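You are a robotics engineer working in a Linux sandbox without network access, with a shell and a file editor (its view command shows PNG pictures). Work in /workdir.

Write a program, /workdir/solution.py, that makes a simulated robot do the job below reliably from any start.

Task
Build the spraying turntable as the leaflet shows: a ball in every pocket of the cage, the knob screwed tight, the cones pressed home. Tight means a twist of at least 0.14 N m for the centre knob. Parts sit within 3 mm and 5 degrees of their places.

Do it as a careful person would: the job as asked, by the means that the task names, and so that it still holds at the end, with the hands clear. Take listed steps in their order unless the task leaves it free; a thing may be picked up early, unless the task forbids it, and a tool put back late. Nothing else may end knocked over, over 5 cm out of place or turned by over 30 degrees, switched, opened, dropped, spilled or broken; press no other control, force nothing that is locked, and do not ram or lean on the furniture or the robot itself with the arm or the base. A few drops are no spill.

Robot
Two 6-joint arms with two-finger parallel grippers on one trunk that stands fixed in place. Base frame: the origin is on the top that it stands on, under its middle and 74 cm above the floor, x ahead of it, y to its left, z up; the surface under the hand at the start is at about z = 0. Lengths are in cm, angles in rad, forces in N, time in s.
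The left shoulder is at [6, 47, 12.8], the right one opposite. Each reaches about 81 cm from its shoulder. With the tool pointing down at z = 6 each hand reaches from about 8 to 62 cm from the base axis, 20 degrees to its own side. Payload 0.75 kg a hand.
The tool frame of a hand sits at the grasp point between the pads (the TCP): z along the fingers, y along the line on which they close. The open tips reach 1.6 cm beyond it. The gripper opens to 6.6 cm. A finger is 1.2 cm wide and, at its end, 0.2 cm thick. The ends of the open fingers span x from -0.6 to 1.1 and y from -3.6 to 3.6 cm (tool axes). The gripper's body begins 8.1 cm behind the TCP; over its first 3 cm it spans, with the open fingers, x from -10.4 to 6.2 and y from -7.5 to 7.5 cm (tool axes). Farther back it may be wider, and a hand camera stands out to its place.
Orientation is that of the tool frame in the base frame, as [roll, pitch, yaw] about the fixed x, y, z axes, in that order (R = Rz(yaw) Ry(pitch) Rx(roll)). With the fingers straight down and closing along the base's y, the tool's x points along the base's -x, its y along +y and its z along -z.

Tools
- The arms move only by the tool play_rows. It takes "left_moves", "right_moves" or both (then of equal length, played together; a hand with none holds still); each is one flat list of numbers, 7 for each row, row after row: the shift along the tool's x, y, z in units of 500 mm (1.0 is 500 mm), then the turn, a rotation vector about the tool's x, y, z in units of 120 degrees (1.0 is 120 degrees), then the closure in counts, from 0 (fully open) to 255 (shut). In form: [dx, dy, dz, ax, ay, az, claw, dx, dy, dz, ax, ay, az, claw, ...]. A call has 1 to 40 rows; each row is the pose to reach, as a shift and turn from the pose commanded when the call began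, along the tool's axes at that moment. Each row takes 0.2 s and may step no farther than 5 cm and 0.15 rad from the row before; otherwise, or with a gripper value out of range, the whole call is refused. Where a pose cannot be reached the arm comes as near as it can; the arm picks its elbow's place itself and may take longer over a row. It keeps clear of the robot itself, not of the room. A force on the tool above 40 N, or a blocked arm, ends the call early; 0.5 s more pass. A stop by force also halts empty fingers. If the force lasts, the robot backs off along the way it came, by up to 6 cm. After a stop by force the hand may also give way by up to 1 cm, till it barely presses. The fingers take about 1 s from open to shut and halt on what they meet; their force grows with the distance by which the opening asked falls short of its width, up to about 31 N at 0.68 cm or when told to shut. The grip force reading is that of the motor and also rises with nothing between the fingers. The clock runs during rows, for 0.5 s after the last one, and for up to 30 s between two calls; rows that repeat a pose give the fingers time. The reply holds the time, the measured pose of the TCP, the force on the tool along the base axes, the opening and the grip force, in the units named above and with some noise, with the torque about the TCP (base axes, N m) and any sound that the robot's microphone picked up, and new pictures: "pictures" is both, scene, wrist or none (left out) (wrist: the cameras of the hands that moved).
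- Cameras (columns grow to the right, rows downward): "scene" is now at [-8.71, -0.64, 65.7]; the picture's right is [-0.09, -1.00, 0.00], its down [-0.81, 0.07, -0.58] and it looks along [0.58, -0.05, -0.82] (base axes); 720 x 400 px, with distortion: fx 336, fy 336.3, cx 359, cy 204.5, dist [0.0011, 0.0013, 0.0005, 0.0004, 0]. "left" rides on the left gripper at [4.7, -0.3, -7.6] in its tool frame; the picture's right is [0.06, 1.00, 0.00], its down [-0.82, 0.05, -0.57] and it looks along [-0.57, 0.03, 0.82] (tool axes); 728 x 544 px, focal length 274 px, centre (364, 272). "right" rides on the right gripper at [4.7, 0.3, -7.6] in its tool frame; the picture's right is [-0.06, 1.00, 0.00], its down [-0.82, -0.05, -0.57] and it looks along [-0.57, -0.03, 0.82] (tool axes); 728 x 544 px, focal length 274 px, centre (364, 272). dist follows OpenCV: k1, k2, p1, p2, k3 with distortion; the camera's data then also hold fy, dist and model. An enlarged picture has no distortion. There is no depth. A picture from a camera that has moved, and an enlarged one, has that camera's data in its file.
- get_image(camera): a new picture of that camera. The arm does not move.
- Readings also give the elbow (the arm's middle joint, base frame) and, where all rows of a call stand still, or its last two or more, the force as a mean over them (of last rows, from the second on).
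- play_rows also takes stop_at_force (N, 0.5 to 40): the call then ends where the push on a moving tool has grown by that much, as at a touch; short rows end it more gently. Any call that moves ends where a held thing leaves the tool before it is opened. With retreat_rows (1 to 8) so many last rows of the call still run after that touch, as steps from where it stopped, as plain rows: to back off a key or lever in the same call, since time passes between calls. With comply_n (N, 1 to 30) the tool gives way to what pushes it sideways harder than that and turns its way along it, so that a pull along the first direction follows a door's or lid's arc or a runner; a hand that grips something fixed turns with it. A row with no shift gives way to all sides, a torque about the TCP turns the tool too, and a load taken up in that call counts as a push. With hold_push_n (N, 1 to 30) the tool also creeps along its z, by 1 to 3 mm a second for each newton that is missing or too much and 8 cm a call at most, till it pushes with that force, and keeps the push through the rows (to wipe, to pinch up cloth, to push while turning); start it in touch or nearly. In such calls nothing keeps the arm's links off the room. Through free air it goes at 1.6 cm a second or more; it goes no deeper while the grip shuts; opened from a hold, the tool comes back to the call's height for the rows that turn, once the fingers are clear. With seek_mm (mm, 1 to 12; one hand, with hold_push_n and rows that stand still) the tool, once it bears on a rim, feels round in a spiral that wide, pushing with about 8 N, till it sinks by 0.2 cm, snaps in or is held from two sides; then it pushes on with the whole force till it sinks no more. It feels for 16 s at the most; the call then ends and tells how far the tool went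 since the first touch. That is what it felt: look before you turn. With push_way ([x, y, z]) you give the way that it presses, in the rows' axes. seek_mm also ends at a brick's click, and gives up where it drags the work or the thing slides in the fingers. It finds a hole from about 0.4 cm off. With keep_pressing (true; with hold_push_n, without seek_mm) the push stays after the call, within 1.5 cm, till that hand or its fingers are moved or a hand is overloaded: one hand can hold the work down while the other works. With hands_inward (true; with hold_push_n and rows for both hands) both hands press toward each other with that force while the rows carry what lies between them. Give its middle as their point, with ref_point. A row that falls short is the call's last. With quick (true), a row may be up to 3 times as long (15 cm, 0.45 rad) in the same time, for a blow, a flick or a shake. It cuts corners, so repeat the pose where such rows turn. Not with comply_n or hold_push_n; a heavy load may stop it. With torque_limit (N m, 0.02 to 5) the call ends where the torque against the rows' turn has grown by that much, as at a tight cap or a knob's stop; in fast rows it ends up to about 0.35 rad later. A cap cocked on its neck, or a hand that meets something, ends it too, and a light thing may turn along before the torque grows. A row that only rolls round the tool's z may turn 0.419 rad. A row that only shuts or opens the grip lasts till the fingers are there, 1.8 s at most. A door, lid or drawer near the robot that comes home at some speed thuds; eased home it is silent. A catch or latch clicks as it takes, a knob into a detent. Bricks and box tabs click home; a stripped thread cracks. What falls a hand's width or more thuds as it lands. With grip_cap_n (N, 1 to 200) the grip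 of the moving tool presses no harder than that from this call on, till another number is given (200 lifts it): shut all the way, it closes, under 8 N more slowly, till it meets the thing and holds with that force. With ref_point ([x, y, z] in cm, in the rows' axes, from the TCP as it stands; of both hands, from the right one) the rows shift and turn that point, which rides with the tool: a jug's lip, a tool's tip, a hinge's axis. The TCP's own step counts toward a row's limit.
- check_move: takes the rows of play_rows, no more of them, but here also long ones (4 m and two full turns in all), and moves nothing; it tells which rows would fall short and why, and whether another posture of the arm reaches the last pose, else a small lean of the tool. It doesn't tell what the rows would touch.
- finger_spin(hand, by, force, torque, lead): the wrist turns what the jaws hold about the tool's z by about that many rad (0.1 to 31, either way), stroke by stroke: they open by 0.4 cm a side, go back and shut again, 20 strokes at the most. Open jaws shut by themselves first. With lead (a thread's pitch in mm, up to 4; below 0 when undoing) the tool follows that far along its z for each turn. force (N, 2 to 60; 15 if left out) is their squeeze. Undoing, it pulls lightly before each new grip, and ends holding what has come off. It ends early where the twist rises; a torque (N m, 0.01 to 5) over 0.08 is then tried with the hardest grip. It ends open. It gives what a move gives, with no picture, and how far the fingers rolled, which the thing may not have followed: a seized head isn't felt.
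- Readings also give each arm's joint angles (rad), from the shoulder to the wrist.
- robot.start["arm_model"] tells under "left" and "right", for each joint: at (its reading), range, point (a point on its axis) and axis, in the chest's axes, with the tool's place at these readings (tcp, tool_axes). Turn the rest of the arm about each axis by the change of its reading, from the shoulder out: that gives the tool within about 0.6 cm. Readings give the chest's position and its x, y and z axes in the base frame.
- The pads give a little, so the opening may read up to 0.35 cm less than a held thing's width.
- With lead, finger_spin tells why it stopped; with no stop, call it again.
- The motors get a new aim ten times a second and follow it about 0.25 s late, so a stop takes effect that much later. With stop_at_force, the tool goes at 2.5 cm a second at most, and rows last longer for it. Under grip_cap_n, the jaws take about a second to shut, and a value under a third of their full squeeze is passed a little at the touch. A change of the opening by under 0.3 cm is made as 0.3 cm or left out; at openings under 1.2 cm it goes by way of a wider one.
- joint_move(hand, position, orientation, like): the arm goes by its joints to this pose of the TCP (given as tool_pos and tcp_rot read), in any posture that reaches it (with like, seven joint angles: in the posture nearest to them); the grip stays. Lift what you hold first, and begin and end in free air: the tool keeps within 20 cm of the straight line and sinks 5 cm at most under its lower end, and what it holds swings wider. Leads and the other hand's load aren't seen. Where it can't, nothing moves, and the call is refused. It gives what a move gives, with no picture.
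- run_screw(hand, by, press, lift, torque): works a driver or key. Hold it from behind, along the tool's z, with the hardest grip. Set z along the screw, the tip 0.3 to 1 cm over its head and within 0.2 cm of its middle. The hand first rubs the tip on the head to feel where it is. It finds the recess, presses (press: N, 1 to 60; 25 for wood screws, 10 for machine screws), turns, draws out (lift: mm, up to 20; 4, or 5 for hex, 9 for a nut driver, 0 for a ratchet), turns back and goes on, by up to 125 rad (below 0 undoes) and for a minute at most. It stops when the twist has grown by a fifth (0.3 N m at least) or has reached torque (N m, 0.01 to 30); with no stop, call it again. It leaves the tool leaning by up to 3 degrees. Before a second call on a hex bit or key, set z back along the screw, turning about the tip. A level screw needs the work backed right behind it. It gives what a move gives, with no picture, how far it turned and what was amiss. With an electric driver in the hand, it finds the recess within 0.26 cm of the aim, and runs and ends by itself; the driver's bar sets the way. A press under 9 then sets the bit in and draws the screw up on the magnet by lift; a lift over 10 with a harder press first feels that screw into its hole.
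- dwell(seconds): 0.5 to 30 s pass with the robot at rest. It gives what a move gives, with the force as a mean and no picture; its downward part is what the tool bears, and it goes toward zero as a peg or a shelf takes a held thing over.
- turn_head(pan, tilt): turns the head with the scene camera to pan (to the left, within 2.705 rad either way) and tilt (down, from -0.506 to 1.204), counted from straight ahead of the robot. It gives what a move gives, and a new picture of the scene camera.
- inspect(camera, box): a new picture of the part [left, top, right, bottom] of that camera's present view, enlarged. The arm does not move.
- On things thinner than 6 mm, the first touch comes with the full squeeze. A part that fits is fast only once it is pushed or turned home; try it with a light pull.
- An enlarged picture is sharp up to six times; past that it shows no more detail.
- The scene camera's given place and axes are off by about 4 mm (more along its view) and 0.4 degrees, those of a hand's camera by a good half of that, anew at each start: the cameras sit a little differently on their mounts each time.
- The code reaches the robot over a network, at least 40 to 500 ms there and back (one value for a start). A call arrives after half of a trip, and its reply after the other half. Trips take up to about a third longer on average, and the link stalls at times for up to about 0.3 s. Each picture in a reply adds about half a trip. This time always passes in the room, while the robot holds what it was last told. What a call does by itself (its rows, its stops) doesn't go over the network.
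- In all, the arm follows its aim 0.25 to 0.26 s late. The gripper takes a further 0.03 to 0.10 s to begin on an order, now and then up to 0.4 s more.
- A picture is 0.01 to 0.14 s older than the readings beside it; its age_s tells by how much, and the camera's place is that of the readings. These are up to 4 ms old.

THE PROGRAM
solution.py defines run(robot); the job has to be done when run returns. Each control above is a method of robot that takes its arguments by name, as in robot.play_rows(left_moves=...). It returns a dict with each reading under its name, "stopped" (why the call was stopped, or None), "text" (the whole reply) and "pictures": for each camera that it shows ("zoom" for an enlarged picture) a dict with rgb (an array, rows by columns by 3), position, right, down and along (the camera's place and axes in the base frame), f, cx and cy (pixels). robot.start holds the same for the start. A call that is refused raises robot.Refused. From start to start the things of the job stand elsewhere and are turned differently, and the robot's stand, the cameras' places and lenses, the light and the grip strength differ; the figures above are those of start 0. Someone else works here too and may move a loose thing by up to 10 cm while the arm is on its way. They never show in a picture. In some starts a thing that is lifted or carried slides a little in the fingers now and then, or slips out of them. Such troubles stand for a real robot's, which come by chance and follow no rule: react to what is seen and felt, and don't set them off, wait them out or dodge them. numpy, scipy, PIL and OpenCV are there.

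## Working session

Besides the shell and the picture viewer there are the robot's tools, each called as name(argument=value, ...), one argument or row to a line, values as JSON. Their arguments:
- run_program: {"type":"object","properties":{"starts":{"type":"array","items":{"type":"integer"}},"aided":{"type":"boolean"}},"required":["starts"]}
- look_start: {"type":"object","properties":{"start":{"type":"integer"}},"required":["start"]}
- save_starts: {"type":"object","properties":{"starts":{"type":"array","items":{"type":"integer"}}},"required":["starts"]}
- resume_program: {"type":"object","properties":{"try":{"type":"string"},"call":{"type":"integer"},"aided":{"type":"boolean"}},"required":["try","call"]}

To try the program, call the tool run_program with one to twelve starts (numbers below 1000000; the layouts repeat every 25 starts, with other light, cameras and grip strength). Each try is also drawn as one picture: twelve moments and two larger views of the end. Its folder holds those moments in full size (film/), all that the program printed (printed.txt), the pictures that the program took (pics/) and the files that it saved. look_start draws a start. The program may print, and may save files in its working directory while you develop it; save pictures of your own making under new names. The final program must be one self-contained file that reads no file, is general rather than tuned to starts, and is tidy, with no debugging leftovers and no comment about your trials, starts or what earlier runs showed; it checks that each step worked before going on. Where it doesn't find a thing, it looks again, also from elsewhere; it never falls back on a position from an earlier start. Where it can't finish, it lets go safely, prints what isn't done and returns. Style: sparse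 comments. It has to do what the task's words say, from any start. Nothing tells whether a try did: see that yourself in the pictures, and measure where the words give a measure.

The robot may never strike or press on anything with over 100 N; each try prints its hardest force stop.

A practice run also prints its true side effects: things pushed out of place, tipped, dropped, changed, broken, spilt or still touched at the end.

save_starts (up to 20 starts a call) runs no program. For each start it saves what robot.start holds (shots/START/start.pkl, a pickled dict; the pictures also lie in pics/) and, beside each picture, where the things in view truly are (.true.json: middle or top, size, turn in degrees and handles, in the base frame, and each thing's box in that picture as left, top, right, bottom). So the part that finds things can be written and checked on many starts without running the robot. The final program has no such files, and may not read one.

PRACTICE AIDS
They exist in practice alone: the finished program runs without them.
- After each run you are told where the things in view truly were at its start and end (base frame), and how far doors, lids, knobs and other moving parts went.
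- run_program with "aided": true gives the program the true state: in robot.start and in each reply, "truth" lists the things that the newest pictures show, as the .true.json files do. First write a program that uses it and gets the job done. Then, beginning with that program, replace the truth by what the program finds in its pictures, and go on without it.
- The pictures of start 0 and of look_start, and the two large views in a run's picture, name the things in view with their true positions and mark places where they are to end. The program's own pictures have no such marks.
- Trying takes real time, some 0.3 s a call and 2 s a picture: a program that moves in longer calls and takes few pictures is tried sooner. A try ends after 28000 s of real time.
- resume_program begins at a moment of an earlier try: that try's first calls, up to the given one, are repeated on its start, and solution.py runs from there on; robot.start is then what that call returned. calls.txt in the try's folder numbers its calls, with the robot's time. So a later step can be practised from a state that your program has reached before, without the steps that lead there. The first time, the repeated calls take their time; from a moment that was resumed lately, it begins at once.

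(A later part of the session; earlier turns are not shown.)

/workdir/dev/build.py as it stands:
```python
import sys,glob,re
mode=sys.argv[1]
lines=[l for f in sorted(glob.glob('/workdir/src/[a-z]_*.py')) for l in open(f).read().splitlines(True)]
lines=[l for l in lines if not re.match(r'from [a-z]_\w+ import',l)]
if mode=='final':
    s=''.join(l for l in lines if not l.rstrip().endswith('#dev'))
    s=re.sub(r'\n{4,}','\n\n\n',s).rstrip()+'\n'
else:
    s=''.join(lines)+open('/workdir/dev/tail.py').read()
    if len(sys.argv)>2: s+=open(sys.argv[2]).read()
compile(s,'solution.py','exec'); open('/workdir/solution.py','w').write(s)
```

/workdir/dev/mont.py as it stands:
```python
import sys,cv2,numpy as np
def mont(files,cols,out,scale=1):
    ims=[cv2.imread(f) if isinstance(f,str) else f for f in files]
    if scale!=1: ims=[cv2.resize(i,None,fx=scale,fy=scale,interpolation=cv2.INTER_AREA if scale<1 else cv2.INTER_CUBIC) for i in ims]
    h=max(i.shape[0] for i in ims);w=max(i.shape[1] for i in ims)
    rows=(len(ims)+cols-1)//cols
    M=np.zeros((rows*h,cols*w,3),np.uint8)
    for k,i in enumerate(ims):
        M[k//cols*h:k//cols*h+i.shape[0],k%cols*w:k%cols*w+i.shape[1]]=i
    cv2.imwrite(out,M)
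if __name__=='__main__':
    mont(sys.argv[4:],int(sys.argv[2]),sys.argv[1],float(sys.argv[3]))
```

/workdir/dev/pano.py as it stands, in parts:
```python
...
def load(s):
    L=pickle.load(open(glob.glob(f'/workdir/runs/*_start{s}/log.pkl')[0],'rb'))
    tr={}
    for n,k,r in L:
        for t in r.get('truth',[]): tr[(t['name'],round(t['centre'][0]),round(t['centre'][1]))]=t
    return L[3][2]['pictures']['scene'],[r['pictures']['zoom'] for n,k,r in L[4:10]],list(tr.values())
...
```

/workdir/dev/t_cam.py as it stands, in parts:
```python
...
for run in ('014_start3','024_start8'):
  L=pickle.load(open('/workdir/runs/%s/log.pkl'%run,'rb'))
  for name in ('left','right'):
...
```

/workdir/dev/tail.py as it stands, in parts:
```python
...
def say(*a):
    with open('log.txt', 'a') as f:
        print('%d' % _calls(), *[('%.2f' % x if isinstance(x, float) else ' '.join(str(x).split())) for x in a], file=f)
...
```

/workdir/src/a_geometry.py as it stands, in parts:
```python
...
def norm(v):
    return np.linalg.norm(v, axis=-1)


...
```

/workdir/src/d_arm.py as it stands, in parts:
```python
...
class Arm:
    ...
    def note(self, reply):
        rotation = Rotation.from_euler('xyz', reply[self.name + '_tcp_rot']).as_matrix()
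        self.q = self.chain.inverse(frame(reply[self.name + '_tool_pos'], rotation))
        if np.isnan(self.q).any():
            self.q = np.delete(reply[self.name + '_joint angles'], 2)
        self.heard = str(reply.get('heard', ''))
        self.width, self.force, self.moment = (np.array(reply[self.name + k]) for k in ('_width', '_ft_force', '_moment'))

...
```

run_program(
  starts=[3,8,12],
  aided=true,
)

```text
start 3: the program ran to its end; ended at 796 s after 556 calls; force stops 0; side effects: none; picture: runs/027_start3/film.png
truly, at the start (base frame, cm): ball cage middle [27.5, 22.7, 1.2], turned 68.0 degrees; turntable platter middle [22.8, -30.2, 1.4], turned -95.0 degrees; steel ball middle [47.1, 28.1, 2.2], turned 157.0 degrees; steel ball middle [53.9, 25.1, 1.3], turned -22.0 degrees; steel ball middle [33.1, 37.5, 1.3], turned 42.0 degrees; steel ball middle [45.4, 13.4, 2.5], turned -149.0 degrees; steel ball middle [43.4, 37.8, 1.3], turned -36.0 degrees; steel ball middle [50.9, 37.7, 1.3], turned 59.0 degrees; steel ball middle [63.0, 30.2, 1.3], turned 140.0 degrees; steel ball middle [49.1, 2.7, 1.3], turned 34.0 degrees; centre knob middle [46.1, -12.3, 0.9], turned -90.0 degrees; paint cone middle [41.6, -23.5, 1.3], turned -120.0 degrees; paint cone middle [40.0, -31.5, 1.3], turned -145.0 degrees; paint cone middle [55.3, -26.2, 1.3], turned 72.0 degrees; paint cone middle [65.1, -32.2, 1.1], turned -91.0 degrees; turntable base middle [32.0, -1.0, 3.8], turned -90.0 degrees
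truly, at the end (base frame, cm): ball cage middle [32.0, -1.0, 2.6], turned 30.0 degrees; turntable platter middle [32.0, -1.0, 5.3], turned -148.0 degrees; steel ball middle [33.7, 5.1, 2.7], turned 96.0 degrees; steel ball middle [28.9, 4.5, 2.7], turned -22.0 degrees; steel ball middle [30.3, -7.3, 2.7], turned 89.0 degrees; steel ball middle [37.5, 2.1, 2.7], turned -162.0 degrees; steel ball middle [26.4, -4.2, 2.7], turned -142.0 degrees; steel ball middle [35.3, -6.5, 2.7], turned 126.0 degrees; steel ball middle [38.2, -2.6, 2.7], turned 21.0 degrees; centre knob middle [32.0, -1.0, 7.6], turned 71.0 degrees; paint cone middle [33.5, 5.6, 7.6], turned -130.0 degrees; paint cone middle [30.5, -7.6, 7.6], turned 171.0 degrees; paint cone middle [38.7, -2.6, 7.6], turned -66.0 degrees; paint cone middle [72.5, -30.4, 1.3], turned -166.0 degrees; copper knob middle [44.0, 53.3, 2.2], turned 90.0 degrees; copper knob middle [44.0, 57.8, 2.2], turned 90.0 degrees
solution.py:1338: RuntimeWarning: invalid value encountered in arccos
  say('plan', kind.name, plan[0], plan[1].name, plan[2][:3, 3], 'lean', np.arccos(-plan[3][2, 2]), plan[4] is not None and plan[4][:3, 3])  #dev
solution.py:1512: RuntimeWarning: invalid value encountered in arccos
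  say('come over', cost, arm.name, 'lean', np.arccos(-grip[2, 2]))  #dev
Setback: the cone is not in the fingers
Setback: no hand can get at the cone
Setback: no hand can get at the cone
Setback: no hand can get at the cone
Setback: no hand can get at the cone
Setback: no hand can get at the cone
Setback: no hand can get at the cone
Setback: no hand can get at the cone
Setback: no hand can get at the cone
Setback: no hand can get at the cone
Not done: the cones pressed home

start 8: the program ran to its end; ended at 1452 s after 641 calls; force stops 1, the hardest at 51 N; side effects: tt ball6 on the floor; picture: runs/027_start8/film.png
truly, at the start (base frame, cm): ball cage middle [28.5, 23.4, 1.2], turned -91.0 degrees; turntable platter middle [27.1, -29.0, 1.4], turned 142.0 degrees; steel ball middle [57.3, 41.4, 1.3], turned -18.0 degrees; steel ball middle [30.4, 39.5, 1.3], turned -41.0 degrees; steel ball middle [44.9, 5.9, 1.3], turned -158.0 degrees; steel ball middle [35.3, 41.8, 1.3], turned -170.0 degrees; steel ball middle [40.1, 12.1, 1.3], turned 32.0 degrees; steel ball middle [41.3, 21.5, 1.3], turned -70.0 degrees; steel ball middle [43.8, 39.3, 1.3], turned 12.0 degrees; steel ball middle [57.7, 33.8, 1.3], turned -124.0 degrees; centre knob middle [44.7, -15.1, 0.9], turned -60.0 degrees; paint cone middle [46.1, -5.7, 1.3], turned -76.0 degrees; paint cone middle [46.8, -28.7, 3.3], turned -99.0 degrees; paint cone middle [46.0, -33.6, 3.3], turned -99.0 degrees; paint cone middle [56.4, -36.1, 1.3], turned 15.0 degrees; turntable base middle [32.0, -1.0, 3.8], turned -90.0 degrees
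truly, at the end (base frame, cm): ball cage middle [32.0, -1.0, 2.6], turned -45.0 degrees; turntable platter middle [27.3, -28.9, 1.4], turned 143.0 degrees; steel ball middle [31.9, 5.3, 2.7], turned -33.0 degrees; steel ball middle [36.5, -5.6, 2.7], turned 19.0 degrees; steel ball middle [38.3, -1.1, 2.7], turned -173.0 degrees; steel ball middle [27.6, -5.6, 2.7], turned 116.0 degrees; steel ball middle [27.4, 3.4, 2.7], turned 17.0 degrees; steel ball middle [25.7, -1.0, 2.7], turned -93.0 degrees; steel ball middle [36.5, 3.7, 2.7], turned -154.0 degrees; centre knob middle [44.7, -15.1, 0.9], turned -60.0 degrees; paint cone middle [46.1, -5.7, 1.3], turned -76.0 degrees; paint cone middle [46.8, -28.7, 3.3], turned -99.0 degrees; paint cone middle [46.0, -33.6, 3.3], turned -99.0 degrees; paint cone middle [56.4, -36.1, 1.3], turned 15.0 degrees; copper knob middle [44.8, 52.7, 2.2], turned 96.0 degrees; copper knob middle [44.6, 57.2, 2.2], turned 93.0 degrees
solution.py:1338: RuntimeWarning: invalid value encountered in arccos
  say('plan', kind.name, plan[0], plan[1].name, plan[2][:3, 3], 'lean', np.arccos(-plan[3][2, 2]), plan[4] is not None and plan[4][:3, 3])  #dev
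Setback: the left arm stopped in row 1 (left hand): the held thing left the tool; the commanded pose is now the measured one
Setback: the ball is not in the fingers
Setback: the ball is not where it was
Setback: the ball is not where it was
Setback: the ball is not in the fingers
Setback: the ball is not in the fingers
Setback: the ball is not in the fingers
Setback: no loose ball is to be found
Setback: no loose ball is to be found
Setback: no loose ball is to be found
Setback: no loose ball is to be found
Setback: the right arm stopped in row 5 (right hand): the force on the tool passed its limit at 51 N (the readings are from after the stop); the commanded pose is now the measured one
Setback: the ball is not where it was
Not done: a ball in every pocket, the platter on the balls, the knob screwed tight, the cones pressed home

start 12: the program ran to its end; ended at 1409 s after 726 calls; force stops 1, the hardest at 42 N; side effects: none; picture: runs/027_start12/film.png
truly, at the start (base frame, cm): ball cage middle [18.4, 21.7, 1.2], turned -11.0 degrees; turntable platter middle [25.0, -37.5, 1.4], turned 103.0 degrees; steel ball middle [40.2, 25.3, 2.2], turned 116.0 degrees; steel ball middle [54.7, 39.1, 1.3], turned 115.0 degrees; steel ball middle [44.5, 8.5, 1.3], turned -115.0 degrees; steel ball middle [27.2, 37.1, 1.3], turned -139.0 degrees; steel ball middle [31.4, 22.5, 1.3], turned 170.0 degrees; steel ball middle [38.8, 16.5, 2.5], turned 112.0 degrees; steel ball middle [54.3, 33.4, 1.3], turned -76.0 degrees; steel ball middle [42.7, 36.3, 1.3], turned 128.0 degrees; centre knob middle [43.2, 1.6, 0.9], turned 39.0 degrees; paint cone middle [42.7, -12.5, 1.3], turned 56.0 degrees; paint cone middle [44.2, -6.1, 1.3], turned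 -110.0 degrees; paint cone middle [61.5, -29.2, 1.1], turned 10.0 degrees; paint cone middle [32.8, -16.0, 1.1], turned 152.0 degrees; turntable base middle [27.0, -1.0, 3.8], turned -90.0 degrees
truly, at the end (base frame, cm): ball cage middle [27.1, -1.2, 2.6], turned 43.0 degrees; turntable platter middle [27.1, -1.2, 5.3], turned 71.0 degrees; centre knob middle [31.1, 1.2, 6.2], turned 104.0 degrees; paint cone middle [42.7, -12.5, 1.3], turned 56.0 degrees; paint cone middle [44.2, -6.1, 1.3], turned -110.0 degrees; paint cone middle [61.5, -29.2, 1.1], turned 10.0 degrees; paint cone middle [32.8, -16.0, 1.1], turned 152.0 degrees; copper knob middle [39.0, 53.3, 2.2], turned 90.0 degrees; copper knob middle [39.0, 57.8, 2.2], turned 90.0 degrees; copper knob middle [39.0, 62.3, 2.2], turned 90.0 degrees; black mini drawer middle [25.1, 56.6, 2.2], turned -95.0 degrees; knob block middle [39.0, 60.0, 0.8], turned -90.0 degrees; copper knob middle [39.0, 66.8, 2.2], turned 90.0 degrees; white mini drawer middle [25.2, 68.2, 2.2], turned -88.0 degrees; cone block middle [43.0, -26.0, 0.8], turned -90.0 degrees; ball board middle [42.4, 22.9, 0.6], turned -89.0 degrees
Setback: a pose is out of reach
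Setback: the left arm stopped in row 9 (left hand): the force on the tool passed its limit at 42 N (the readings are from after the stop); the commanded pose is now the measured one
Setback: the knob is not between the fingers
Setback: no loose knob is to be found
Setback: no loose knob is to be found
Setback: no loose knob is to be found
Setback: no loose knob is to be found
Setback: no loose knob is to be found
Setback: no loose knob is to be found
Setback: no loose knob is to be found
Setback: no loose knob is to be found
Setback: no loose knob is to be found
Not done: the knob screwed tight, the cones pressed home
```

```bash
cd /workdir; for r in 027 028 029; do echo "--- $r"; grep -E "SETBACK|=====|end real" runs/$r*/log.txt | grep -vE "== (ball|cone|round)" | cut -c1-250; done
```

```text
--- 027
runs/027_start12/log.txt:41 ===== the cage on the base clock 71.30 real 49.83
runs/027_start12/log.txt:73 ===== a ball in every pocket clock 109.30 real 89.68
runs/027_start12/log.txt:182 SETBACK a pose is out of reach 
runs/027_start12/log.txt:192 ===== the platter on the balls clock 264.70 real 211.95
runs/027_start12/log.txt:221 ===== the knob screwed tight clock 301.50 real 249.35
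runs/027_start12/log.txt:237 SETBACK the left arm stopped in row 9 (left hand): the force on the tool passed its limit at 42 N (the readings are from after the stop); the commanded pose is now the measured one 
runs/027_start12/log.txt:249 ===== the knob screwed tight clock 338.00 real 292.30
runs/027_start12/log.txt:317 SETBACK the knob is not between the fingers 
runs/027_start12/log.txt:329 ===== the knob screwed tight clock 459.50 real 424.98
runs/027_start12/log.txt:365 SETBACK no loose knob is to be found 
runs/027_start12/log.txt:374 ===== the knob screwed tight clock 564.80 real 503.24
runs/027_start12/log.txt:410 SETBACK no loose knob is to be found 
runs/027_start12/log.txt:419 ===== the knob screwed tight clock 670.30 real 583.49
runs/027_start12/log.txt:455 SETBACK no loose knob is to be found 
runs/027_start12/log.txt:464 ===== the knob screwed tight clock 775.80 real 657.64
runs/027_start12/log.txt:500 SETBACK no loose knob is to be found 
runs/027_start12/log.txt:509 ===== the knob screwed tight clock 881.60 real 732.62
runs/027_start12/log.txt:545 SETBACK no loose knob is to be found 
runs/027_start12/log.txt:554 ===== the knob screwed tight clock 986.40 real 807.36
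runs/027_start12/log.txt:590 SETBACK no loose knob is to be found 
runs/027_start12/log.txt:599 ===== the knob screwed tight clock 1091.70 real 881.98
runs/027_start12/log.txt:635 SETBACK no loose knob is to be found 
runs/027_start12/log.txt:644 ===== the knob screwed tight clock 1197.80 real 955.74
runs/027_start12/log.txt:680 SETBACK no loose knob is to be found 
runs/027_start12/log.txt:689 ===== the knob screwed tight clock 1303.80 real 1030.14
runs/027_start12/log.txt:725 SETBACK no loose knob is to be found 
runs/027_start12/log.txt:726 end real 1095.30
runs/027_start3/log.txt:41 ===== the cage on the base clock 70.40 real 48.46
runs/027_start3/log.txt:73 ===== a ball in every pocket clock 111.40 real 88.12
runs/027_start3/log.txt:196 ===== the platter on the balls clock 285.10 real 213.24
runs/027_start3/log.txt:225 ===== the knob screwed tight clock 321.20 real 248.58
runs/027_start3/log.txt:339 ===== the cones pressed home clock 489.00 real 486.31
runs/027_start3/log.txt:425 SETBACK the cone is not in the fingers 
runs/027_start3/log.txt:437 ===== the cones pressed home clock 645.80 real 669.17
runs/027_start3/log.txt:491 SETBACK no hand can get at the cone 
runs/027_start3/log.txt:500 ===== the cones pressed home clock 745.70 real 789.34
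runs/027_start3/log.txt:500 SETBACK no hand can get at the cone 
runs/027_start3/log.txt:508 ===== the cones pressed home clock 752.60 real 799.92
runs/027_start3/log.txt:508 SETBACK no hand can get at the cone 
runs/027_start3/log.txt:516 ===== the cones pressed home clock 759.20 real 810.61
runs/027_start3/log.txt:516 SETBACK no hand can get at the cone 
runs/027_start3/log.txt:524 ===== the cones pressed home clock 765.90 real 821.55
runs/027_start3/log.txt:524 SETBACK no hand can get at the cone 
runs/027_start3/log.txt:532 ===== the cones pressed home clock 772.90 real 834.46
runs/027_start3/log.txt:532 SETBACK no hand can get at the cone 
runs/027_start3/log.txt:540 ===== the cones pressed home clock 779.90 real 844.98
runs/027_start3/log.txt:540 SETBACK no hand can get at the cone 
runs/027_start3/log.txt:548 ===== the cones pressed home clock 786.60 real 856.45
runs/027_start3/log.txt:548 SETBACK no hand can get at the cone 
runs/027_start3/log.txt:556 ===== the cones pressed home clock 793.40 real 866.90
runs/027_start3/log.txt:556 SETBACK no hand can get at the cone 
runs/027_start3/log.txt:556 end real 868.51
runs/027_start8/log.txt:41 ===== the cage on the base clock 82.20 real 55.18
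runs/027_start8/log.txt:78 ===== a ball in every pocket clock 130.80 real 101.32
runs/027_start8/log.txt:179 SETBACK the left arm stopped in row 1 (left hand): the held thing left the tool; the commanded pose is now the measured one 
runs/027_start8/log.txt:191 ===== a ball in every pocket clock 315.80 real 240.58
runs/027_start8/log.txt:222 SETBACK the ball is not in the fingers 
runs/027_start8/log.txt:234 ===== a ball in every pocket clock 417.60 real 313.26
runs/027_start8/log.txt:248 SETBACK the ball is not where it was 
runs/027_start8/log.txt:258 ===== a ball in every pocket clock 476.00 real 354.35
runs/027_start8/log.txt:272 SETBACK the ball is not where it was 
runs/027_start8/log.txt:282 ===== a ball in every pocket clock 534.20 real 394.19
runs/027_start8/log.txt:313 SETBACK the ball is not in the fingers 
runs/027_start8/log.txt:325 ===== a ball in every pocket clock 637.60 real 465.47
runs/027_start8/log.txt:356 SETBACK the ball is not in the fingers 
runs/027_start8/log.txt:368 ===== a ball in every pocket clock 740.70 real 545.60
runs/027_start8/log.txt:399 SETBACK the ball is not in the fingers 
runs/027_start8/log.txt:411 ===== a ball in every pocket clock 844.70 real 618.72
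runs/027_start8/log.txt:447 SETBACK no loose ball is to be found 
runs/027_start8/log.txt:456 ===== a ball in every pocket clock 961.70 real 702.43
runs/027_start8/log.txt:492 SETBACK no loose ball is to be found 
runs/027_start8/log.txt:501 ===== a ball in every pocket clock 1078.30 real 780.10
runs/027_start8/log.txt:537 SETBACK no loose ball is to be found 
runs/027_start8/log.txt:546 ===== a ball in every pocket clock 1195.20 real 861.35
runs/027_start8/log.txt:582 SETBACK no loose ball is to be found 
runs/027_start8/log.txt:591 ===== a ball in every pocket clock 1312.00 real 938.15
runs/027_start8/log.txt:601 SETBACK the right arm stopped in row 5 (right hand): the force on the tool passed its limit at 51 N (the readings are from after the stop); the commanded pose is now the measured one 
runs/027_start8/log.txt:611 ===== a ball in every pocket clock 1359.20 real 971.46
runs/027_start8/log.txt:639 SETBACK the ball is not where it was 
runs/027_start8/log.txt:641 end real 1024.22
--- 028
--- 029grep: runs/028*/log.txt: No such file or directory
grep: runs/029*/log.txt: No such file or directory
```

```bash
cd /workdir && cat > dev/lg.sh <<'EOF'
#!/bin/bash
# usage: lg.sh run_start from to [egrep -v pattern]
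awk -v a=${2:-0} -v b=${3:-99999} '$1>=a && $1<=b' /workdir/runs/$(echo $1 | sed 's/_/_start/')/log.txt | grep -vE "${4:-route|learn|calibrate|settle|arrive}" | sed -e 's/  */ /g' -e 's/\[ /[/g' -e 's/ \]/]/g' | cut -c1-${W:-170}
EOF
cat > dev/tr.py <<'EOF'
"""usage: tr.py run_start from to side [name]: calls, tool pose, truth of the nearest such thing"""
import sys,pickle,numpy as np
from scipy.spatial.transform import Rotation
np.set_printoptions(precision=1,suppress=True)
L=pickle.load(open('/workdir/runs/%s/log.pkl'%sys.argv[1].replace('_','_start'),'rb')); a,b=int(sys.argv[2]),int(sys.argv[3]); side=sys.argv[4]; name=sys.argv[5] if len(sys.argv)>5 else ''
off=int(sys.argv[6]) if len(sys.argv)>6 else 0
p=None
for i,(n,k,r) in enumerate(L):
    i+=off
    if side+'_tool_pos' in r: p=np.array(r[side+'_tool_pos'])
    if a<=i<=b:
        T=r.get('truth') or []; T=T['things'] if isinstance(T,dict) else T
        c=sorted([t for t in T if name in t['name'] and 'block' not in t['name'] and 'board' not in t['name']],key=lambda t:np.linalg.norm(t['centre']-p))[:1]
        m=k.get(side+'_moves')
        print(i,n[:5],len(m)//7 if m else '',r.get('clock',''),p,r.get(side+'_width',''),r.get(side+'_ft_force',''),[(t['centre'],t.get('tilt')) for t in c],r.get('heard',''),(r.get('stopped') or '')[:50])
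EOF
dev/lg.sh 027_8 160 191; python3 dev/tr.py 027_8 168 186 left "steel ball"
```

```text
160 ball seen 0.5167055 0.75 [0.1 -0.01 0.]
163 grip 2.35 [-0.04 -0.08 1.02]
164 carry 4.58 1 [-0.12 -0.22 -0.97]
166 watch 0.65 [-0.23 0.16 0. 0. 0. 0.1]
167 aim [0.42 0.68 0.91] hand [0.78 0.02 0.16 0.06 0.1 -0.06] stack [0.03 -0.03 -0.02 0.06 -0.02 -0.06] grip [0.24 0.23 -0.63 -0. 0. -0.]
172 ball down [0.39 0.93 -0.49]
174 ===== ball clock 291.20 real 218.03
174 plan ball 9.84 left [41.48 21.59 1.25] lean 0.50 False
176 ball seen 0.567674 0.07 [0.86 0. 1.1]
179 SETBACK the left arm stopped in row 1 (left hand): the held thing left the tool; the commanded pose is now the measured one 
179 ===== round clock 303.50 real 224.40
190 disc platter 0.22 [24.52 -27.64 3.9]
190 disc cage 0.60 [32.14 -0.99 1.4]
190 disc platter 0.89 [27.19 -29.03 0.]
191 watch 0.68 [-0.1 0.07 0. 0. 0. 0.12]
191 pocket 0 0.91587114
191 pocket 1 0.92774975
191 pocket 2 0.9306258
191 pocket 3 0.9061297
191 pocket 4 0.90222627
191 pocket 5 2.7435248
191 pocket 6 0.91149426
191 pocket 7 0.9257672
191 survey [32.13 -0.99 1.4] {'platter': array([[27.19, -29.03, 0.]]), 'ball': array([], dtype=float64), 'knob': array([[44.85, -15.07, 0.]]), 'cone': array([[46.94, -28.
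191 ===== a ball in every pocket clock 315.80 real 240.58
191 ===== ball clock 315.80 real 240.59
168 play_ 3 282.8 [36.7 -5.8  4.3] 2.35 [-10.0, 13.9, -1.6] [([36.8, -5.6, 3.8], 14)]  
169 play_ 3 284.2 [36.6 -5.7  3.9] 2.35 [9.8, -15.3, -0.9] [([36.6, -5.5, 3.3], 14)]  
170 play_ 3 285.5 [36.5 -5.7  4. ] 2.35 [2.5, -2.8, -5.1] [([36.5, -5.4, 3.4], 13)]  
171 play_ 2 286.7 [36.6 -5.9  4.8] 2.35 [13.0, -18.4, -1.6] [([36.6, -5.6, 4.2], 14)]  
172 play_ 4 288.2 [36.5 -5.8  3.8] 2.35 [12.0, -19.1, -0.9] [([36.5, -5.6, 3.2], 14)]  
173 play_ 1 289.4 [36.5 -5.9  3.8] 3.64 [11.6, -18.3, -0.8] [([36.5, -5.6, 2.7], 14)]  
174 play_ 5 291.2 [36.5 -5.9  8.8] 3.64 [-7.0, 11.0, -1.6] [([36.5, -5.6, 2.7], 14)]  
175 play_ 34 298.9 [43.1 21.3  6.6] 4.34 [12.9, -6.5, -2.3] [([41.3, 21.5, 1.3], 0)]  
176 get_i   [43.1 21.3  6.6]   [([41.3, 21.5, 1.3], 0)]  
177 play_ 4 300.8 [42.6 21.4  4. ] 4.34 [1.4, -0.3, 2.6] [([41.3, 21.5, 1.3], 0)]  
178 play_ 3 302.2 [42.6 21.3  2.8] 4.34 [-1.8, 2.0, 2.0] [([41.3, 21.5, 1.3], 0)]  
179 play_ 1 303.5 [42.6 21.3  2.8] 0.0 [0.8, 0.9, 2.3] [([31.9, 20.7, 1.3], 71)]  stopped in row 1 (left hand): the held thing left 
180 play_ 2 304.7 [42.6 21.3  2.8] 0.0 [1.9, -0.9, -0.4] [([36.5, 3.7, 2.7], 41)]  
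181 play_ 1 305.8 [42.6 21.3  2.8] 1.2 [-2.4, 0.9, -1.0] [([36.5, 3.7, 2.7], 41)]  
182 play_ 10 308.6 [42.6 21.2 10.4] 1.2 [2.1, -0.2, -4.1] [([36.5, 3.7, 2.7], 41)] thud, thud 
183 play_ 26 314.5 [35.5 50.2 32.6] 1.2 [6.4, 1.1, 3.2] [([31.9, 5.3, 2.7], 23)]  
184 turn_  315.8 [35.5 50.2 32.6] 1.2 [6.2, 0.7, 3.6] [([31.9, 5.3, 2.7], 23)]  
185 inspe   [35.5 50.2 32.6]   [([31.9, 5.3, 2.7], 23)]  
186 inspe   [35.5 50.2 32.6]   [([31.9, 5.3, 2.7], 23)]  
```

```bash
cd /workdir && dev/lg.sh 027_12 176 183 "learn"; dev/lg.sh 027_12 221 262 "learn|settle"; python3 dev/tr.py 027_12 228 240 left "centre knob"
```

```text
176 watch 0.51 [0.75 -0.5 0. 0. 0. 0.83]
177 aim [0.49 0.54 0.32] hand [-0.21 0.09 0.09 -0.13 0.13 -0.13] stack [0.04 -0.01 -0.08 -0.01 0.14 -0.16] grip [-0.39 0.28 -0.79 0. 0. 0.]
179 settle [-1.86 -0.58 -1.3] [3.59 4.36 -7.44 -0.81 6.66 4.57]
180 settle [0.05 -0.76 2.58] [0.66 -0.26 -12.47 -0.48 8.82 2.75]
181 ball down [0.54 0.49 -3.32]
182 SETBACK a pose is out of reach 
182 ===== round clock 257.50 real 199.44
183 route left [36. 50. 32.] 0.00 [-0.13 -0.16 1.44 0.07 1.85 -0.07]
221 watch 0.88 [0.05 0.06 0. 0. 0. 0.07]
221 seat knob 0 0.08 [0.12 0.23 10.79] 1.0024248 224.45558
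221 seat cone 0 0.00 [0. 0. 0.] 0.9954359 226.18997
221 seat cone 1 0.10 [0.24 -0. 5.39] 1.002003 231.08664
221 seat cone 2 0.00 [0. 0. 0.] 1.0203794 235.2185
221 seat cone 3 0.00 [0. 0. 0.] 1.0038745 228.12433
221 survey [26.86 -0.87 3.9] {'ball': array([], dtype=float64), 'knob': array([[43.04, 1.6 , 0.]]), 'cone': array([[34.7 , -17.1 , 2.16], [45.08, -3.65, 1.3], [40.99, -14
221 ===== the knob screwed tight clock 301.50 real 249.35
221 plan knob 0.59 left [43.04 1.6 0.] lean 0.00 False
221 route left [43.04 1.6 7.5] 0.38 [0.87 1.02 0.41 0.06 1.7 -0.12]
222 arrive left [-3.53 1.4 -25.64 1.16 10.64 0.57] [1. 1. 1. -1. -1. -1.] [0. 17.38 9.03 37.3 25.33 0.] None [0. -1.17 -0.59 0.02 0. -0.]
223 knob seen 0.87 [0.1 -0.04 0.16] [0. 0. 1.] [0. 0. 1.]
226 grip 3.04 [-0.02 -0. 2.01]
227 carry 0.00 0 [-0. 0. -1.]
227 route left [26.86 -0.86 11.36] 0.02 [1.14 0.62 1.03 0.06 1.49 0.1]
228 arrive left [-2.2 -6.78 3.13 1.2 0.38 3.36] [1. -1. 1. -1. -1. 1.] [0. 17.23 10.44 37.35 25.37 0.] knob [0. -1.05 -0.6 0.02 -0. 0.]
230 watch 0.55 [-0.07 -0.15 0. 0. 0. -0.1]
231 aim [0.6 0.56 0.82 0.63] hand [-0. 0.3 -0.27 -0.14 0.13 0.16] stack [-0.07 -0.07 0.29 0.02 -0.08 0.08] grip [1.38 0.21 1.67 -0.08 0.35 -0.]
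233 hover [-0.14 -0.18 -2.92]
234 enter 0.15 [0.6 0.01 0.89] [0.3 -1.7 4.5]
235 enter 0.50 [0.61 -0.05 0.98] [-3.7 9. 5.]
236 enter 0.80 [0.51 -0.05 0.98] [1.1 -3.6 15.2]
237 SETBACK the left arm stopped in row 9 (left hand): the force on the tool passed its limit at 42 N (the readings are from after the stop); the commanded pose is now th
237 ===== round clock 329.50 real 277.59
240 route left [36. 50. 32.] 0.00 [-0.13 -0.16 1.44 0.07 1.85 -0.07]
241 arrive left [10.13 10.75 -0.08 -22.86 -5.14 13.15] [-1. -1. 1. 1. 1. 1.] [0. 17.23 10.44 37.35 25.37 0.] None [0. -0.6 -0.58 0.03 -0. 0.]
248 disc platter 0.85 [26.92 -1.06 3.9]
249 watch 0.79 [0.03 0.06 0. 0. 0. 0.05]
249 seat knob 0 0.95 [-0.03 0.17 6.89] 0.9897882 64.61659
249 seat cone 0 0.00 [0. 0. 0.] 0.9927808 224.71262
249 seat cone 1 0.10 [0.04 0.06 4.96] 1.0010548 231.53064
249 seat cone 2 0.00 [0. 0. 0.] 1.0185871 235.09122
249 seat cone 3 0.00 [0. 0. 0.] 1.0025914 222.30377
249 survey [26.93 -1.06 3.9] {'ball': array([], dtype=float64), 'knob': array([], dtype=float64), 'cone': array([[45.07, -3.65, 1.3], [34.71, -17.09, 2.16], [58.87, -29.7
249 ===== the knob screwed tight clock 338.00 real 292.30
249 come over 0.61 left lean 0.00
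249 route left [26.94 -1.05 14.89] 0.00 [1.14 0.62 0.91 0.06 1.6 0.1]
250 arrive left [-8.68 12.09 6.15 -6.5 -10.24 1.32] [1. 1. -1. -1. -1. 1.] [0. 16.7 10.45 36.39 25.43 0.] None [0. -1.05 -0.61 0.03 -0.01 0.]
251 watch 0.76 [-0.05 -0.05 0. 0. 0. 0.]
259 watch 0.49 [0.01 -0.09 0. 0. 0. -0.15]
228 play_ 7 317.9 [26.7 -1.1 11.2] 3.04 [6.4, -13.2, 1.5] [([26.9, -1.0, 9.8], 0)]  
229 play_ 7 319.9 [26.6 -1.  11.2] 3.04 [3.7, -7.5, -1.5] [([27.0, -1.1, 9.9], 0)]  
230 inspe   [26.6 -1.  11.2]   [([27.0, -1.1, 9.9], 0)]  
231 get_i   [26.6 -1.  11.2]   [([27.0, -1.1, 9.9], 0)]  
232 play_ 2 321.5 [26.6 -0.8 10.7] 3.04 [5.2, -12.7, 0.0] [([26.9, -0.9, 9.4], 0)]  
233 play_ 2 322.5 [26.7 -0.8 10.1] 3.04 [7.0, -14.2, 0.9] [([27.0, -1.0, 8.7], 0)]  
234 play_ 7 324.5 [26.6 -0.9  9.7] 3.04 [0.3, -1.7, 4.5] [([27.0, -1.0, 8.4], 0)]  
235 play_ 4 325.9 [26.6 -0.9  9.7] 3.04 [-3.7, 9.0, 5.0] [([27.0, -1.0, 8.4], 0)]  
236 play_ 4 327.2 [26.6 -0.9  9.7] 3.04 [1.1, -3.6, 15.2] [([27.0, -1.0, 8.4], 0)]  
237 play_ 9 329.5 [27.8  0.8  9.3] 0.0 [0.8, 1.8, 0.4] [([27.1, -1.2, 8.3], 0)]  stopped in row 9 (left hand): the force on the too
238 play_ 2 330.4 [27.7  0.9  9.4] 0.0 [-2.6, 7.4, -3.3] [([27.1, -1.2, 8.3], 0)]  
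239 play_ 1 331.4 [27.7  0.8  9.5] 1.2 [-0.2, 1.8, -0.3] [([27.1, -1.2, 8.3], 0)]  
240 play_ 4 332.8 [27.2  0.6 11.2] 1.2 [0.7, -2.2, -4.2] [([27.1, -1.2, 8.3], 0)]  
```

```bash
cd /workdir && python3 - <<'EOF'
import pickle,numpy as np
L=pickle.load(open('runs/027_start12/log.pkl','rb'))
for i in (233,236,237,238):
    n,k,r=L[i]; print(i,r['left_joint angles'],r['left_tcp_rot'],r['left_moment'],r['left_grasp_force'],r.get('heard'),[ (t['name'],t['centre'],t['yaw'],t['tilt']) for t in r['truth'] if t['name'] in('centre knob','turntable platter')])
print(np.round(np.reshape(L[237][1]['left_moves'],(-1,7))[[0,4,8]],3))
print([l for l in L[237][2]['text'].splitlines() if not l.startswith(('left','right','chest','head','clock','truth'))])
EOF
python3 dev/tr.py 027_12 250 320 left "centre knob" | awk 'NR%1==0' | cut -c1-130 | sed -n '1,18p;58,72p'; python3 dev/mont.py m1.png 2 1 runs/027_start8/seen/176*take.jpg runs/027_start12/seen/231*aim.jpg
```

```text
233 [1.143, 0.613, 0.0, 1.089, 0.052, 1.428, -2.543] [3.091, 0.021, -0.537] [0.19, 0.18, 0.02] 26.5 None [('turntable platter', [27.0, -1.0, 5.3], 72.0, 0), ('centre knob', [27.0, -1.0, 8.7], -116.0, 0)]
236 [1.143, 0.618, 0.0, 1.093, 0.054, 1.422, -2.546] [3.093, 0.024, -0.541] [0.35, 0.06, -0.01] 26.2 None [('turntable platter', [27.0, -1.0, 5.3], 72.0, 0), ('centre knob', [27.0, -1.0, 8.4], -116.0, 0)]
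237 [1.114, 0.62, 0.0, 1.1, 0.042, 1.466, -0.625] [-3.082, -0.012, 1.41] [-0.16, -0.22, 0.02] 20.1 None [('turntable platter', [27.1, -1.2, 5.3], 72.0, 0), ('centre knob', [27.1, -1.2, 8.3], -175.0, 0)]
238 [1.114, 0.62, 0.0, 1.1, 0.044, 1.47, -0.625] [-3.079, -0.014, 1.409] [-0.19, -0.11, 0.01] 20.1 None [('turntable platter', [27.1, -1.2, 5.3], 72.0, 0), ('centre knob', [27.1, -1.2, 8.3], -175.0, 0)]
[[-0.000e+00 -0.000e+00  0.000e+00 -0.000e+00  0.000e+00 -1.430e-01
   2.550e+02]
 [-0.000e+00 -0.000e+00  0.000e+00 -0.000e+00 -0.000e+00 -7.150e-01
   2.550e+02]
 [-0.000e+00 -0.000e+00  0.000e+00  0.000e+00 -0.000e+00 -1.287e+00
   2.550e+02]]
['stops so far: 1, the hardest at 42 N', 'stopped in row 9 (left hand): the force on the tool passed its limit at 42 N (the readings are from after the stop); the commanded pose is now the measured one']
250 play_ 19 346.7 [26.2 -1.3 15.8] 5.0 [-5.6, 10.8, -2.1] [([27.1, -1.2, 8.3], 0)]  
251 inspe   [26.2 -1.3 15.8]   [([27.1, -1.2, 8.3], 0)]  
252 play_ 5 348.7 [26.5 -1.2 11.3] 5.0 [-2.6, 3.4, 1.1] [([27.1, -1.2, 8.3], 0)]  
253 play_ 4 350.1 [26.7 -1.4  9.7] 5.0 [-1.8, 4.7, 1.8] [([27.1, -1.2, 8.3], 0)]  
254 play_ 3 351.3 [26.8 -1.4  9.6] 5.0 [2.5, -3.7, -1.3] [([27.1, -1.2, 8.3], 0)]  
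255 play_ 2 352.2 [26.9 -1.3  9.5] 5.0 [6.1, -14.4, 0.6] [([27.1, -1.2, 8.3], 0)]  
256 play_ 2 353.4 [26.8 -1.1  9.6] 5.0 [-0.8, 1.5, -2.6] [([27.1, -1.2, 8.3], 0)]  
257 play_ 2 354.4 [26.8 -1.2  9.5] 5.0 [2.5, -5.9, 2.7] [([27.1, -1.2, 8.3], 0)]  
258 play_ 7 356.5 [26.7 -1.2  9.3] 5.0 [0.1, -0.7, -0.1] [([27.1, -1.2, 8.3], 0)]  
259 inspe   [26.7 -1.2  9.3]   [([27.1, -1.2, 8.3], 0)]  
260 play_ 3 358.1 [26.8 -1.2  9. ] 5.0 [-1.5, 3.5, 1.3] [([27.1, -1.2, 8.3], 0)]  
261 play_ 1 359.3 [26.9 -1.1  8.9] 3.08 [-1.4, 2.0, 5.2] [([27.1, -1.2, 8.3], 0)]  
262 play_ 11 362.9 [26.9 -1.2  9. ] 3.08 [1.1, -2.6, 6.4] [([27.1, -1.2, 8.4], 0)]  
263 play_ 10 365.5 [26.9 -1.2  9. ] 3.08 [-2.6, 2.2, 3.2] [([27.1, -1.2, 8.4], 0)]  
264 play_ 4 366.8 [26.9 -1.2  9. ] 3.08 [-0.8, 2.0, 3.8] [([27.1, -1.2, 8.4], 0)]  
265 play_ 1 367.8 [26.9 -1.2  8.9] 4.96 [-2.6, 4.4, -0.6] [([27.1, -1.2, 8.4], 0)]  
266 play_ 7 369.8 [26.8 -1.1  8.8] 4.96 [-0.5, 1.1, 1.0] [([27.1, -1.2, 8.4], 0)]  
267 play_ 6 371.6 [26.8 -1.1  8.8] 4.96 [-1.2, 2.0, 1.4] [([27.1, -1.2, 8.4], 0)]  
307 play_ 3 432.5 [26.8 -1.1  9.1] 5.0 [5.8, -14.4, 0.6] [([27.1, -1.2, 8.4], 0)]  
308 play_ 1 433.7 [26.7 -1.1  9.1] 3.08 [4.8, -11.7, -0.5] [([27.1, -1.2, 8.4], 0)]  
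309 play_ 11 436.5 [26.7 -1.2  9.4] 3.08 [2.6, -4.3, -1.3] [([26.9, -1.1, 8.6], 0)]  
310 play_ 10 439.1 [26.7 -1.2  9.5] 3.08 [-1.7, 2.3, -3.4] [([27.0, -1.4, 8.7], 0)]  
311 play_ 4 440.4 [26.7 -1.2  9.6] 3.08 [-2.9, 3.5, -3.6] [([27.0, -1.4, 8.8], 1)]  
312 play_ 1 441.4 [26.8 -1.2  9.6] 4.96 [0.7, -1.0, -1.1] [([26.7, -2.1, 8.1], 30)]  
313 play_ 7 443.4 [26.7 -1.2  9.5] 4.96 [2.4, -5.0, -1.3] [([26.1, -0.9, 8.1], 32)]  
314 play_ 6 445.2 [26.8 -1.2  9.7] 4.96 [2.2, -5.7, 0.2] [([31.1, 1.2, 6.2], 144)]  
315 inspe   [26.8 -1.2  9.7]   [([31.1, 1.2, 6.2], 144)]  
316 play_ 3 446.9 [26.8 -1.2  9. ] 4.96 [-4.3, 8.0, -0.2] [([31.1, 1.2, 6.2], 144)]  
317 play_ 1 448.2 [26.9 -1.2  8.9] 0.72 [-0.5, 0.8, 3.9] [([31.1, 1.2, 6.2], 144)]  
318 play_ 2 449.2 [26.9 -1.2  9. ] 0.72 [-1.6, 6.2, -4.8] [([31.1, 1.2, 6.2], 144)]  
319 play_ 1 450.2 [26.6 -1.3  9. ] 1.92 [-0.4, 2.7, -2.0] [([31.1, 1.2, 6.2], 144)]  
320 play_ 5 451.9 [26.3 -1.6 11.3] 1.92 [2.0, -3.8, -3.2] [([31.1, 1.2, 6.2], 144)]  
```

```bash
cd /workdir && cat > dev/x1.py <<'EOF'
def _trial(robot):
    for i in range(14):
        r=robot.play_rows(left_moves=[0,0,0,0,0,-0.15/2.094,255]*3)
        if i%4==0: robot.get_image(camera='left')
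        t=[(t['centre'],t['yaw'],t['tilt']) for t in r['truth'] if t['name'] in('centre knob','turntable platter')]
        say(r['left_tool_pos'],r['left_joint angles'][-1],r['left_mean force'],r['left_moment'],r['left_width'],t,r.get('heard'),r['stopped'])
        if r['stopped']: break
EOF
python3 dev/build.py dev dev/x1.py; python3 -c "
import pickle,numpy as np
L=pickle.load(open('/workdir/runs/020_start3/log.pkl','rb'))
for i,(n,k,r) in enumerate(L[:40]):
    if 'right_moves' in k or 'left_moves' in k:
        m=np.reshape(k.get('right_moves',k.get('left_moves')),(-1,7)); s='right' if 'right_moves' in k else 'left'
        print(i,len(m),m[-1,5].round(2),r[s+'_joint angles'][-1],r[s+'_ft_force'],[(t['centre'],t['yaw']) for t in r.get('truth',[]) if t['name']=='centre knob'])
" | tail -22
```

```text
15 7 -1.23 -2.55 [1.8, 3.4, -2.7] []
18 3 -0.0 -2.548 [8.2, 14.8, 0.5] []
19 5 -0.0 -2.548 [-3.3, -6.3, -0.7] []
20 3 -0.0 -2.546 [-3.1, -5.5, 5.0] []
21 4 0.0 -2.545 [-0.5, -1.0, 8.9] []
22 4 -0.0 -2.545 [3.8, 5.6, 15.4] []
23 9 1.29 0.138 [0.9, -2.1, 7.3] []
24 8 1.15 2.543 [4.5, 5.4, 14.7] []
25 10 0.0 2.545 [3.5, 3.8, -11.9] []
26 6 -0.0 2.543 [6.0, 11.0, -4.4] []
27 1 0.0 2.539 [6.4, 11.5, 0.3] []
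28 7 -1.31 -0.19 [1.1, 0.0, -3.3] []
29 6 -1.12 -2.543 [5.8, 12.0, -0.2] []
31 3 0.0 -2.55 [-6.3, -10.7, -2.0] []
32 2 0.0 -2.553 [-4.6, -8.4, -1.6] []
33 2 0.0 -2.55 [-3.7, -7.3, -2.6] []
34 1 0.0 -2.55 [-5.6, -9.7, -0.8] []
35 11 1.27 0.11 [-2.6, -4.9, 0.1] []
36 10 1.16 2.541 [3.0, 6.8, 1.2] []
37 4 -0.0 2.545 [1.5, 3.0, -0.6] []
38 1 -0.0 2.546 [0.5, 0.7, -0.9] []
39 7 -1.31 -0.188 [-0.1, -0.1, 0.0] []
```

resume_program(
  try="027_start12",
  call=236,
  aided=true,
)

```text
start 12: the program ran to its end; ended at 341 s after 14 calls; force stops 0; side effects: none; picture: runs/028_start12/film.png
truly, at the start (base frame, cm): ball cage middle [18.4, 21.7, 1.2], turned -11.0 degrees; turntable platter middle [25.0, -37.5, 1.4], turned 103.0 degrees; steel ball middle [40.2, 25.3, 2.2], turned 116.0 degrees; steel ball middle [54.7, 39.1, 1.3], turned 115.0 degrees; steel ball middle [44.5, 8.5, 1.3], turned -115.0 degrees; steel ball middle [27.2, 37.1, 1.3], turned -139.0 degrees; steel ball middle [31.4, 22.5, 1.3], turned 170.0 degrees; steel ball middle [38.8, 16.5, 2.5], turned 112.0 degrees; steel ball middle [54.3, 33.4, 1.3], turned -76.0 degrees; steel ball middle [42.7, 36.3, 1.3], turned 128.0 degrees; centre knob middle [43.2, 1.6, 0.9], turned 39.0 degrees; paint cone middle [42.7, -12.5, 1.3], turned 56.0 degrees; paint cone middle [44.2, -6.1, 1.3], turned -110.0 degrees; paint cone middle [61.5, -29.2, 1.1], turned 10.0 degrees; paint cone middle [32.8, -16.0, 1.1], turned 152.0 degrees; turntable base middle [27.0, -1.0, 3.8], turned -90.0 degrees
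truly, at the end (base frame, cm): ball cage middle [27.0, -1.0, 2.6], turned 43.0 degrees; turntable platter middle [27.0, -1.0, 5.3], turned 72.0 degrees; centre knob middle [27.0, -1.0, 8.3], turned 160.0 degrees; paint cone middle [42.7, -12.5, 1.3], turned 56.0 degrees; paint cone middle [44.2, -6.1, 1.3], turned -110.0 degrees; paint cone middle [61.5, -29.2, 1.1], turned 10.0 degrees; paint cone middle [32.8, -16.0, 1.1], turned 152.0 degrees; turntable base middle [27.0, -1.0, 3.8], turned -90.0 degrees; ball board middle [42.4, 22.9, 0.6], turned -89.0 degrees; turntable leaflet middle [58.9, -1.0, 13.3], turned -90.0 degrees; cone block middle [43.0, -26.0, 0.8], turned -90.0 degrees
```

```bash
cd /workdir && W=220 dev/lg.sh 028_12
```

```text
2 [26.66, -0.9, 9.62] -2.43 [-2.81, 7.34, 8.25] [-0.02, 0.07, -0.36] 3.08 [([27.0, -1.0, 5.3], 72.0, 0), ([27.0, -1.0, 8.4], -113.0, 0)] None None
3 [26.64, -0.92, 9.51] -2.28 [-1.32, 3.32, 7.59] [0.1, -0.05, -0.29] 3.08 [([27.0, -1.0, 5.3], 72.0, 0), ([27.0, -1.0, 8.4], -113.0, 0)] None None
4 [26.63, -0.92, 9.43] -2.10 [-2.88, 6.93, 5.13] [-0.05, -0.19, -0.04] 3.00 [([27.0, -1.0, 5.3], 72.0, 0), ([27.0, -1.0, 8.4], -113.0, 0)] None None
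5 [26.59, -0.93, 9.37] -2.00 [-0.53, 1.59, 6.48] [0.12, 0.07, -0.56] 2.96 [([27.0, -1.0, 5.3], 72.0, 0), ([27.0, -1.0, 8.4], -113.0, 0)] None None
7 [26.79, -0.95, 9.35] -1.84 [0.85, 1.04, 5.87] [-0.08, -0.13, -0.48] 3.04 [([27.0, -1.0, 5.3], 72.0, 0), ([27.0, -1.0, 8.4], -113.0, 0)] None None
8 [27.06, -0.86, 9.34] -1.66 [0.38, 0.9, 6.04] [-0.04, -0.08, -0.18] 3.04 [([27.0, -1.0, 5.3], 72.0, 0), ([27.0, -1.0, 8.4], -113.0, 0)] None None
9 [27.25, -0.69, 9.36] -1.53 [-0.14, 4.42, 5.58] [-0.1, -0.01, -0.28] 2.96 [([27.0, -1.0, 5.3], 72.0, 0), ([27.0, -1.0, 8.4], -113.0, 0)] None None
10 [27.44, -0.5, 9.33] -1.35 [2.08, 1.04, 10.76] [0.02, -0.06, -0.11] 2.88 [([27.0, -1.0, 5.3], 72.0, 0), ([27.0, -1.0, 8.4], -113.0, 0)] None None
12 [27.49, -0.29, 9.33] -1.22 [0.46, 6.87, 10.11] [0.22, 0.13, -0.24] 2.68 [([27.0, -1.0, 5.3], 72.0, 0), ([27.0, -1.0, 8.4], -113.0, 0)] None None
13 [27.5, -0.03, 9.31] -1.07 [-0.91, 10.56, 10.4] [0.03, -0.05, -0.27] 2.52 [([27.0, -1.0, 5.3], 72.0, 0), ([27.0, -1.0, 8.4], -113.0, 0)] None None
14 [28.6, 0.47, 9.32] -0.91 [-0.5, 13.8, 11.47] [-0.24, -0.14, 0.01] 0.00 [([27.0, -1.0, 5.3], 72.0, 0), ([27.0, -1.0, 8.3], 160.0, 0)] None stopped in row 3 (left hand): the held thing left the tool; the commanded pose 
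14 end real 30.02
```

```bash
cd /workdir && python3 - <<'EOF'
import pickle,numpy as np
L=pickle.load(open('runs/027_start12/log.pkl','rb'))
for i in list(range(261,266))+list(range(268,276)):
    n,k,r=L[i]
    if 'left_moment' in r: print(i,r['left_joint angles'][-1],r['left_moment'],r['left_width'],[ (t['centre'],t['yaw'],t['tilt']) for t in r['truth'] if t['name'] in('centre knob',)])
EOF
cat > dev/x1.py <<'EOF'
def _trial(robot):
    def mv(dz=0,a=0,n=3):
        r=robot.play_rows(left_moves=[0,0,dz/50,0,0,-a/2.094,255]*n)
        t=[(t['centre'],t['yaw'],t['tilt']) for t in r['truth'] if t['name'] in('centre knob',)]
        say(dz,a,r['left_tool_pos'],r['left_joint angles'][-1],r['left_mean force'][2],r['left_moment'][2],r['left_width'],t,r.get('heard'),r['stopped'])
    mv(-0.4); mv(-0.3)
    for i in range(3): mv(0,0.1)
    for i in range(5): mv(0,-0.15)
    for i in range(6): mv(0,0.15)
    mv(-0.5); mv(-0.4); mv(-0.4); mv(0.5); mv(0.5)
    for i in range(8): mv(0,0.15)
EOF
python3 dev/build.py dev dev/x1.py
```

```text
261 -2.555 [0.12, 0.1, 0.0] 3.08 [([27.1, -1.2, 8.3], -168.0, 0)]
262 0.108 [0.0, 0.14, -0.03] 3.08 [([27.1, -1.2, 8.4], -15.0, 0)]
263 2.541 [-0.21, -0.03, 0.0] 3.08 [([27.1, -1.2, 8.4], 124.0, 0)]
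264 2.543 [-0.09, 0.08, -0.03] 3.08 [([27.1, -1.2, 8.4], 124.0, 0)]
265 2.548 [-0.23, 0.01, 0.01] 4.96 [([27.1, -1.2, 8.4], 124.0, 0)]
269 -2.548 [-0.19, -0.16, 0.0] 4.96 [([27.1, -1.2, 8.4], 124.0, 0)]
270 -2.548 [0.21, 0.1, -0.01] 3.08 [([27.1, -1.2, 8.4], 123.0, 0)]
271 0.12 [0.16, 0.15, 0.0] 3.08 [([27.1, -1.2, 8.4], -84.0, 0)]
272 2.546 [0.23, 0.21, 0.0] 3.08 [([27.1, -1.2, 8.5], 55.0, 0)]
273 2.546 [0.25, 0.16, 0.0] 3.08 [([27.1, -1.2, 8.5], 55.0, 0)]
274 2.546 [-0.21, -0.05, 0.02] 4.96 [([27.1, -1.2, 8.4], 55.0, 0)]
275 -0.192 [-0.19, -0.13, 0.03] 4.96 [([27.1, -1.2, 8.4], 55.0, 0)]
```

resume_program(
  try="027_start12",
  call=236,
  aided=true,
)

```text
start 12: the program ran to its end; ended at 361 s after 29 calls; force stops 0; side effects: tt knob is still touched; picture: runs/029_start12/film.png
truly, at the start (base frame, cm): ball cage middle [18.4, 21.7, 1.2], turned -11.0 degrees; turntable platter middle [25.0, -37.5, 1.4], turned 103.0 degrees; steel ball middle [40.2, 25.3, 2.2], turned 116.0 degrees; steel ball middle [54.7, 39.1, 1.3], turned 115.0 degrees; steel ball middle [44.5, 8.5, 1.3], turned -115.0 degrees; steel ball middle [27.2, 37.1, 1.3], turned -139.0 degrees; steel ball middle [31.4, 22.5, 1.3], turned 170.0 degrees; steel ball middle [38.8, 16.5, 2.5], turned 112.0 degrees; steel ball middle [54.3, 33.4, 1.3], turned -76.0 degrees; steel ball middle [42.7, 36.3, 1.3], turned 128.0 degrees; centre knob middle [43.2, 1.6, 0.9], turned 39.0 degrees; paint cone middle [42.7, -12.5, 1.3], turned 56.0 degrees; paint cone middle [44.2, -6.1, 1.3], turned -110.0 degrees; paint cone middle [61.5, -29.2, 1.1], turned 10.0 degrees; paint cone middle [32.8, -16.0, 1.1], turned 152.0 degrees; turntable base middle [27.0, -1.0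, 3.8], turned -90.0 degrees
truly, at the end (base frame, cm): ball cage middle [27.0, -1.0, 2.6], turned 43.0 degrees; turntable platter middle [27.0, -1.0, 5.3], turned 72.0 degrees; centre knob middle [27.0, -1.0, 8.5], turned -31.0 degrees; paint cone middle [42.7, -12.5, 1.3], turned 56.0 degrees; paint cone middle [44.2, -6.1, 1.3], turned -110.0 degrees; paint cone middle [61.5, -29.2, 1.1], turned 10.0 degrees; paint cone middle [32.8, -16.0, 1.1], turned 152.0 degrees; turntable base middle [27.0, -1.0, 3.8], turned -90.0 degrees; ball board middle [42.4, 22.9, 0.6], turned -89.0 degrees; cone block middle [43.0, -26.0, 0.8], turned -90.0 degrees; turntable leaflet middle [58.9, -1.0, 13.3], turned -90.0 degrees
```

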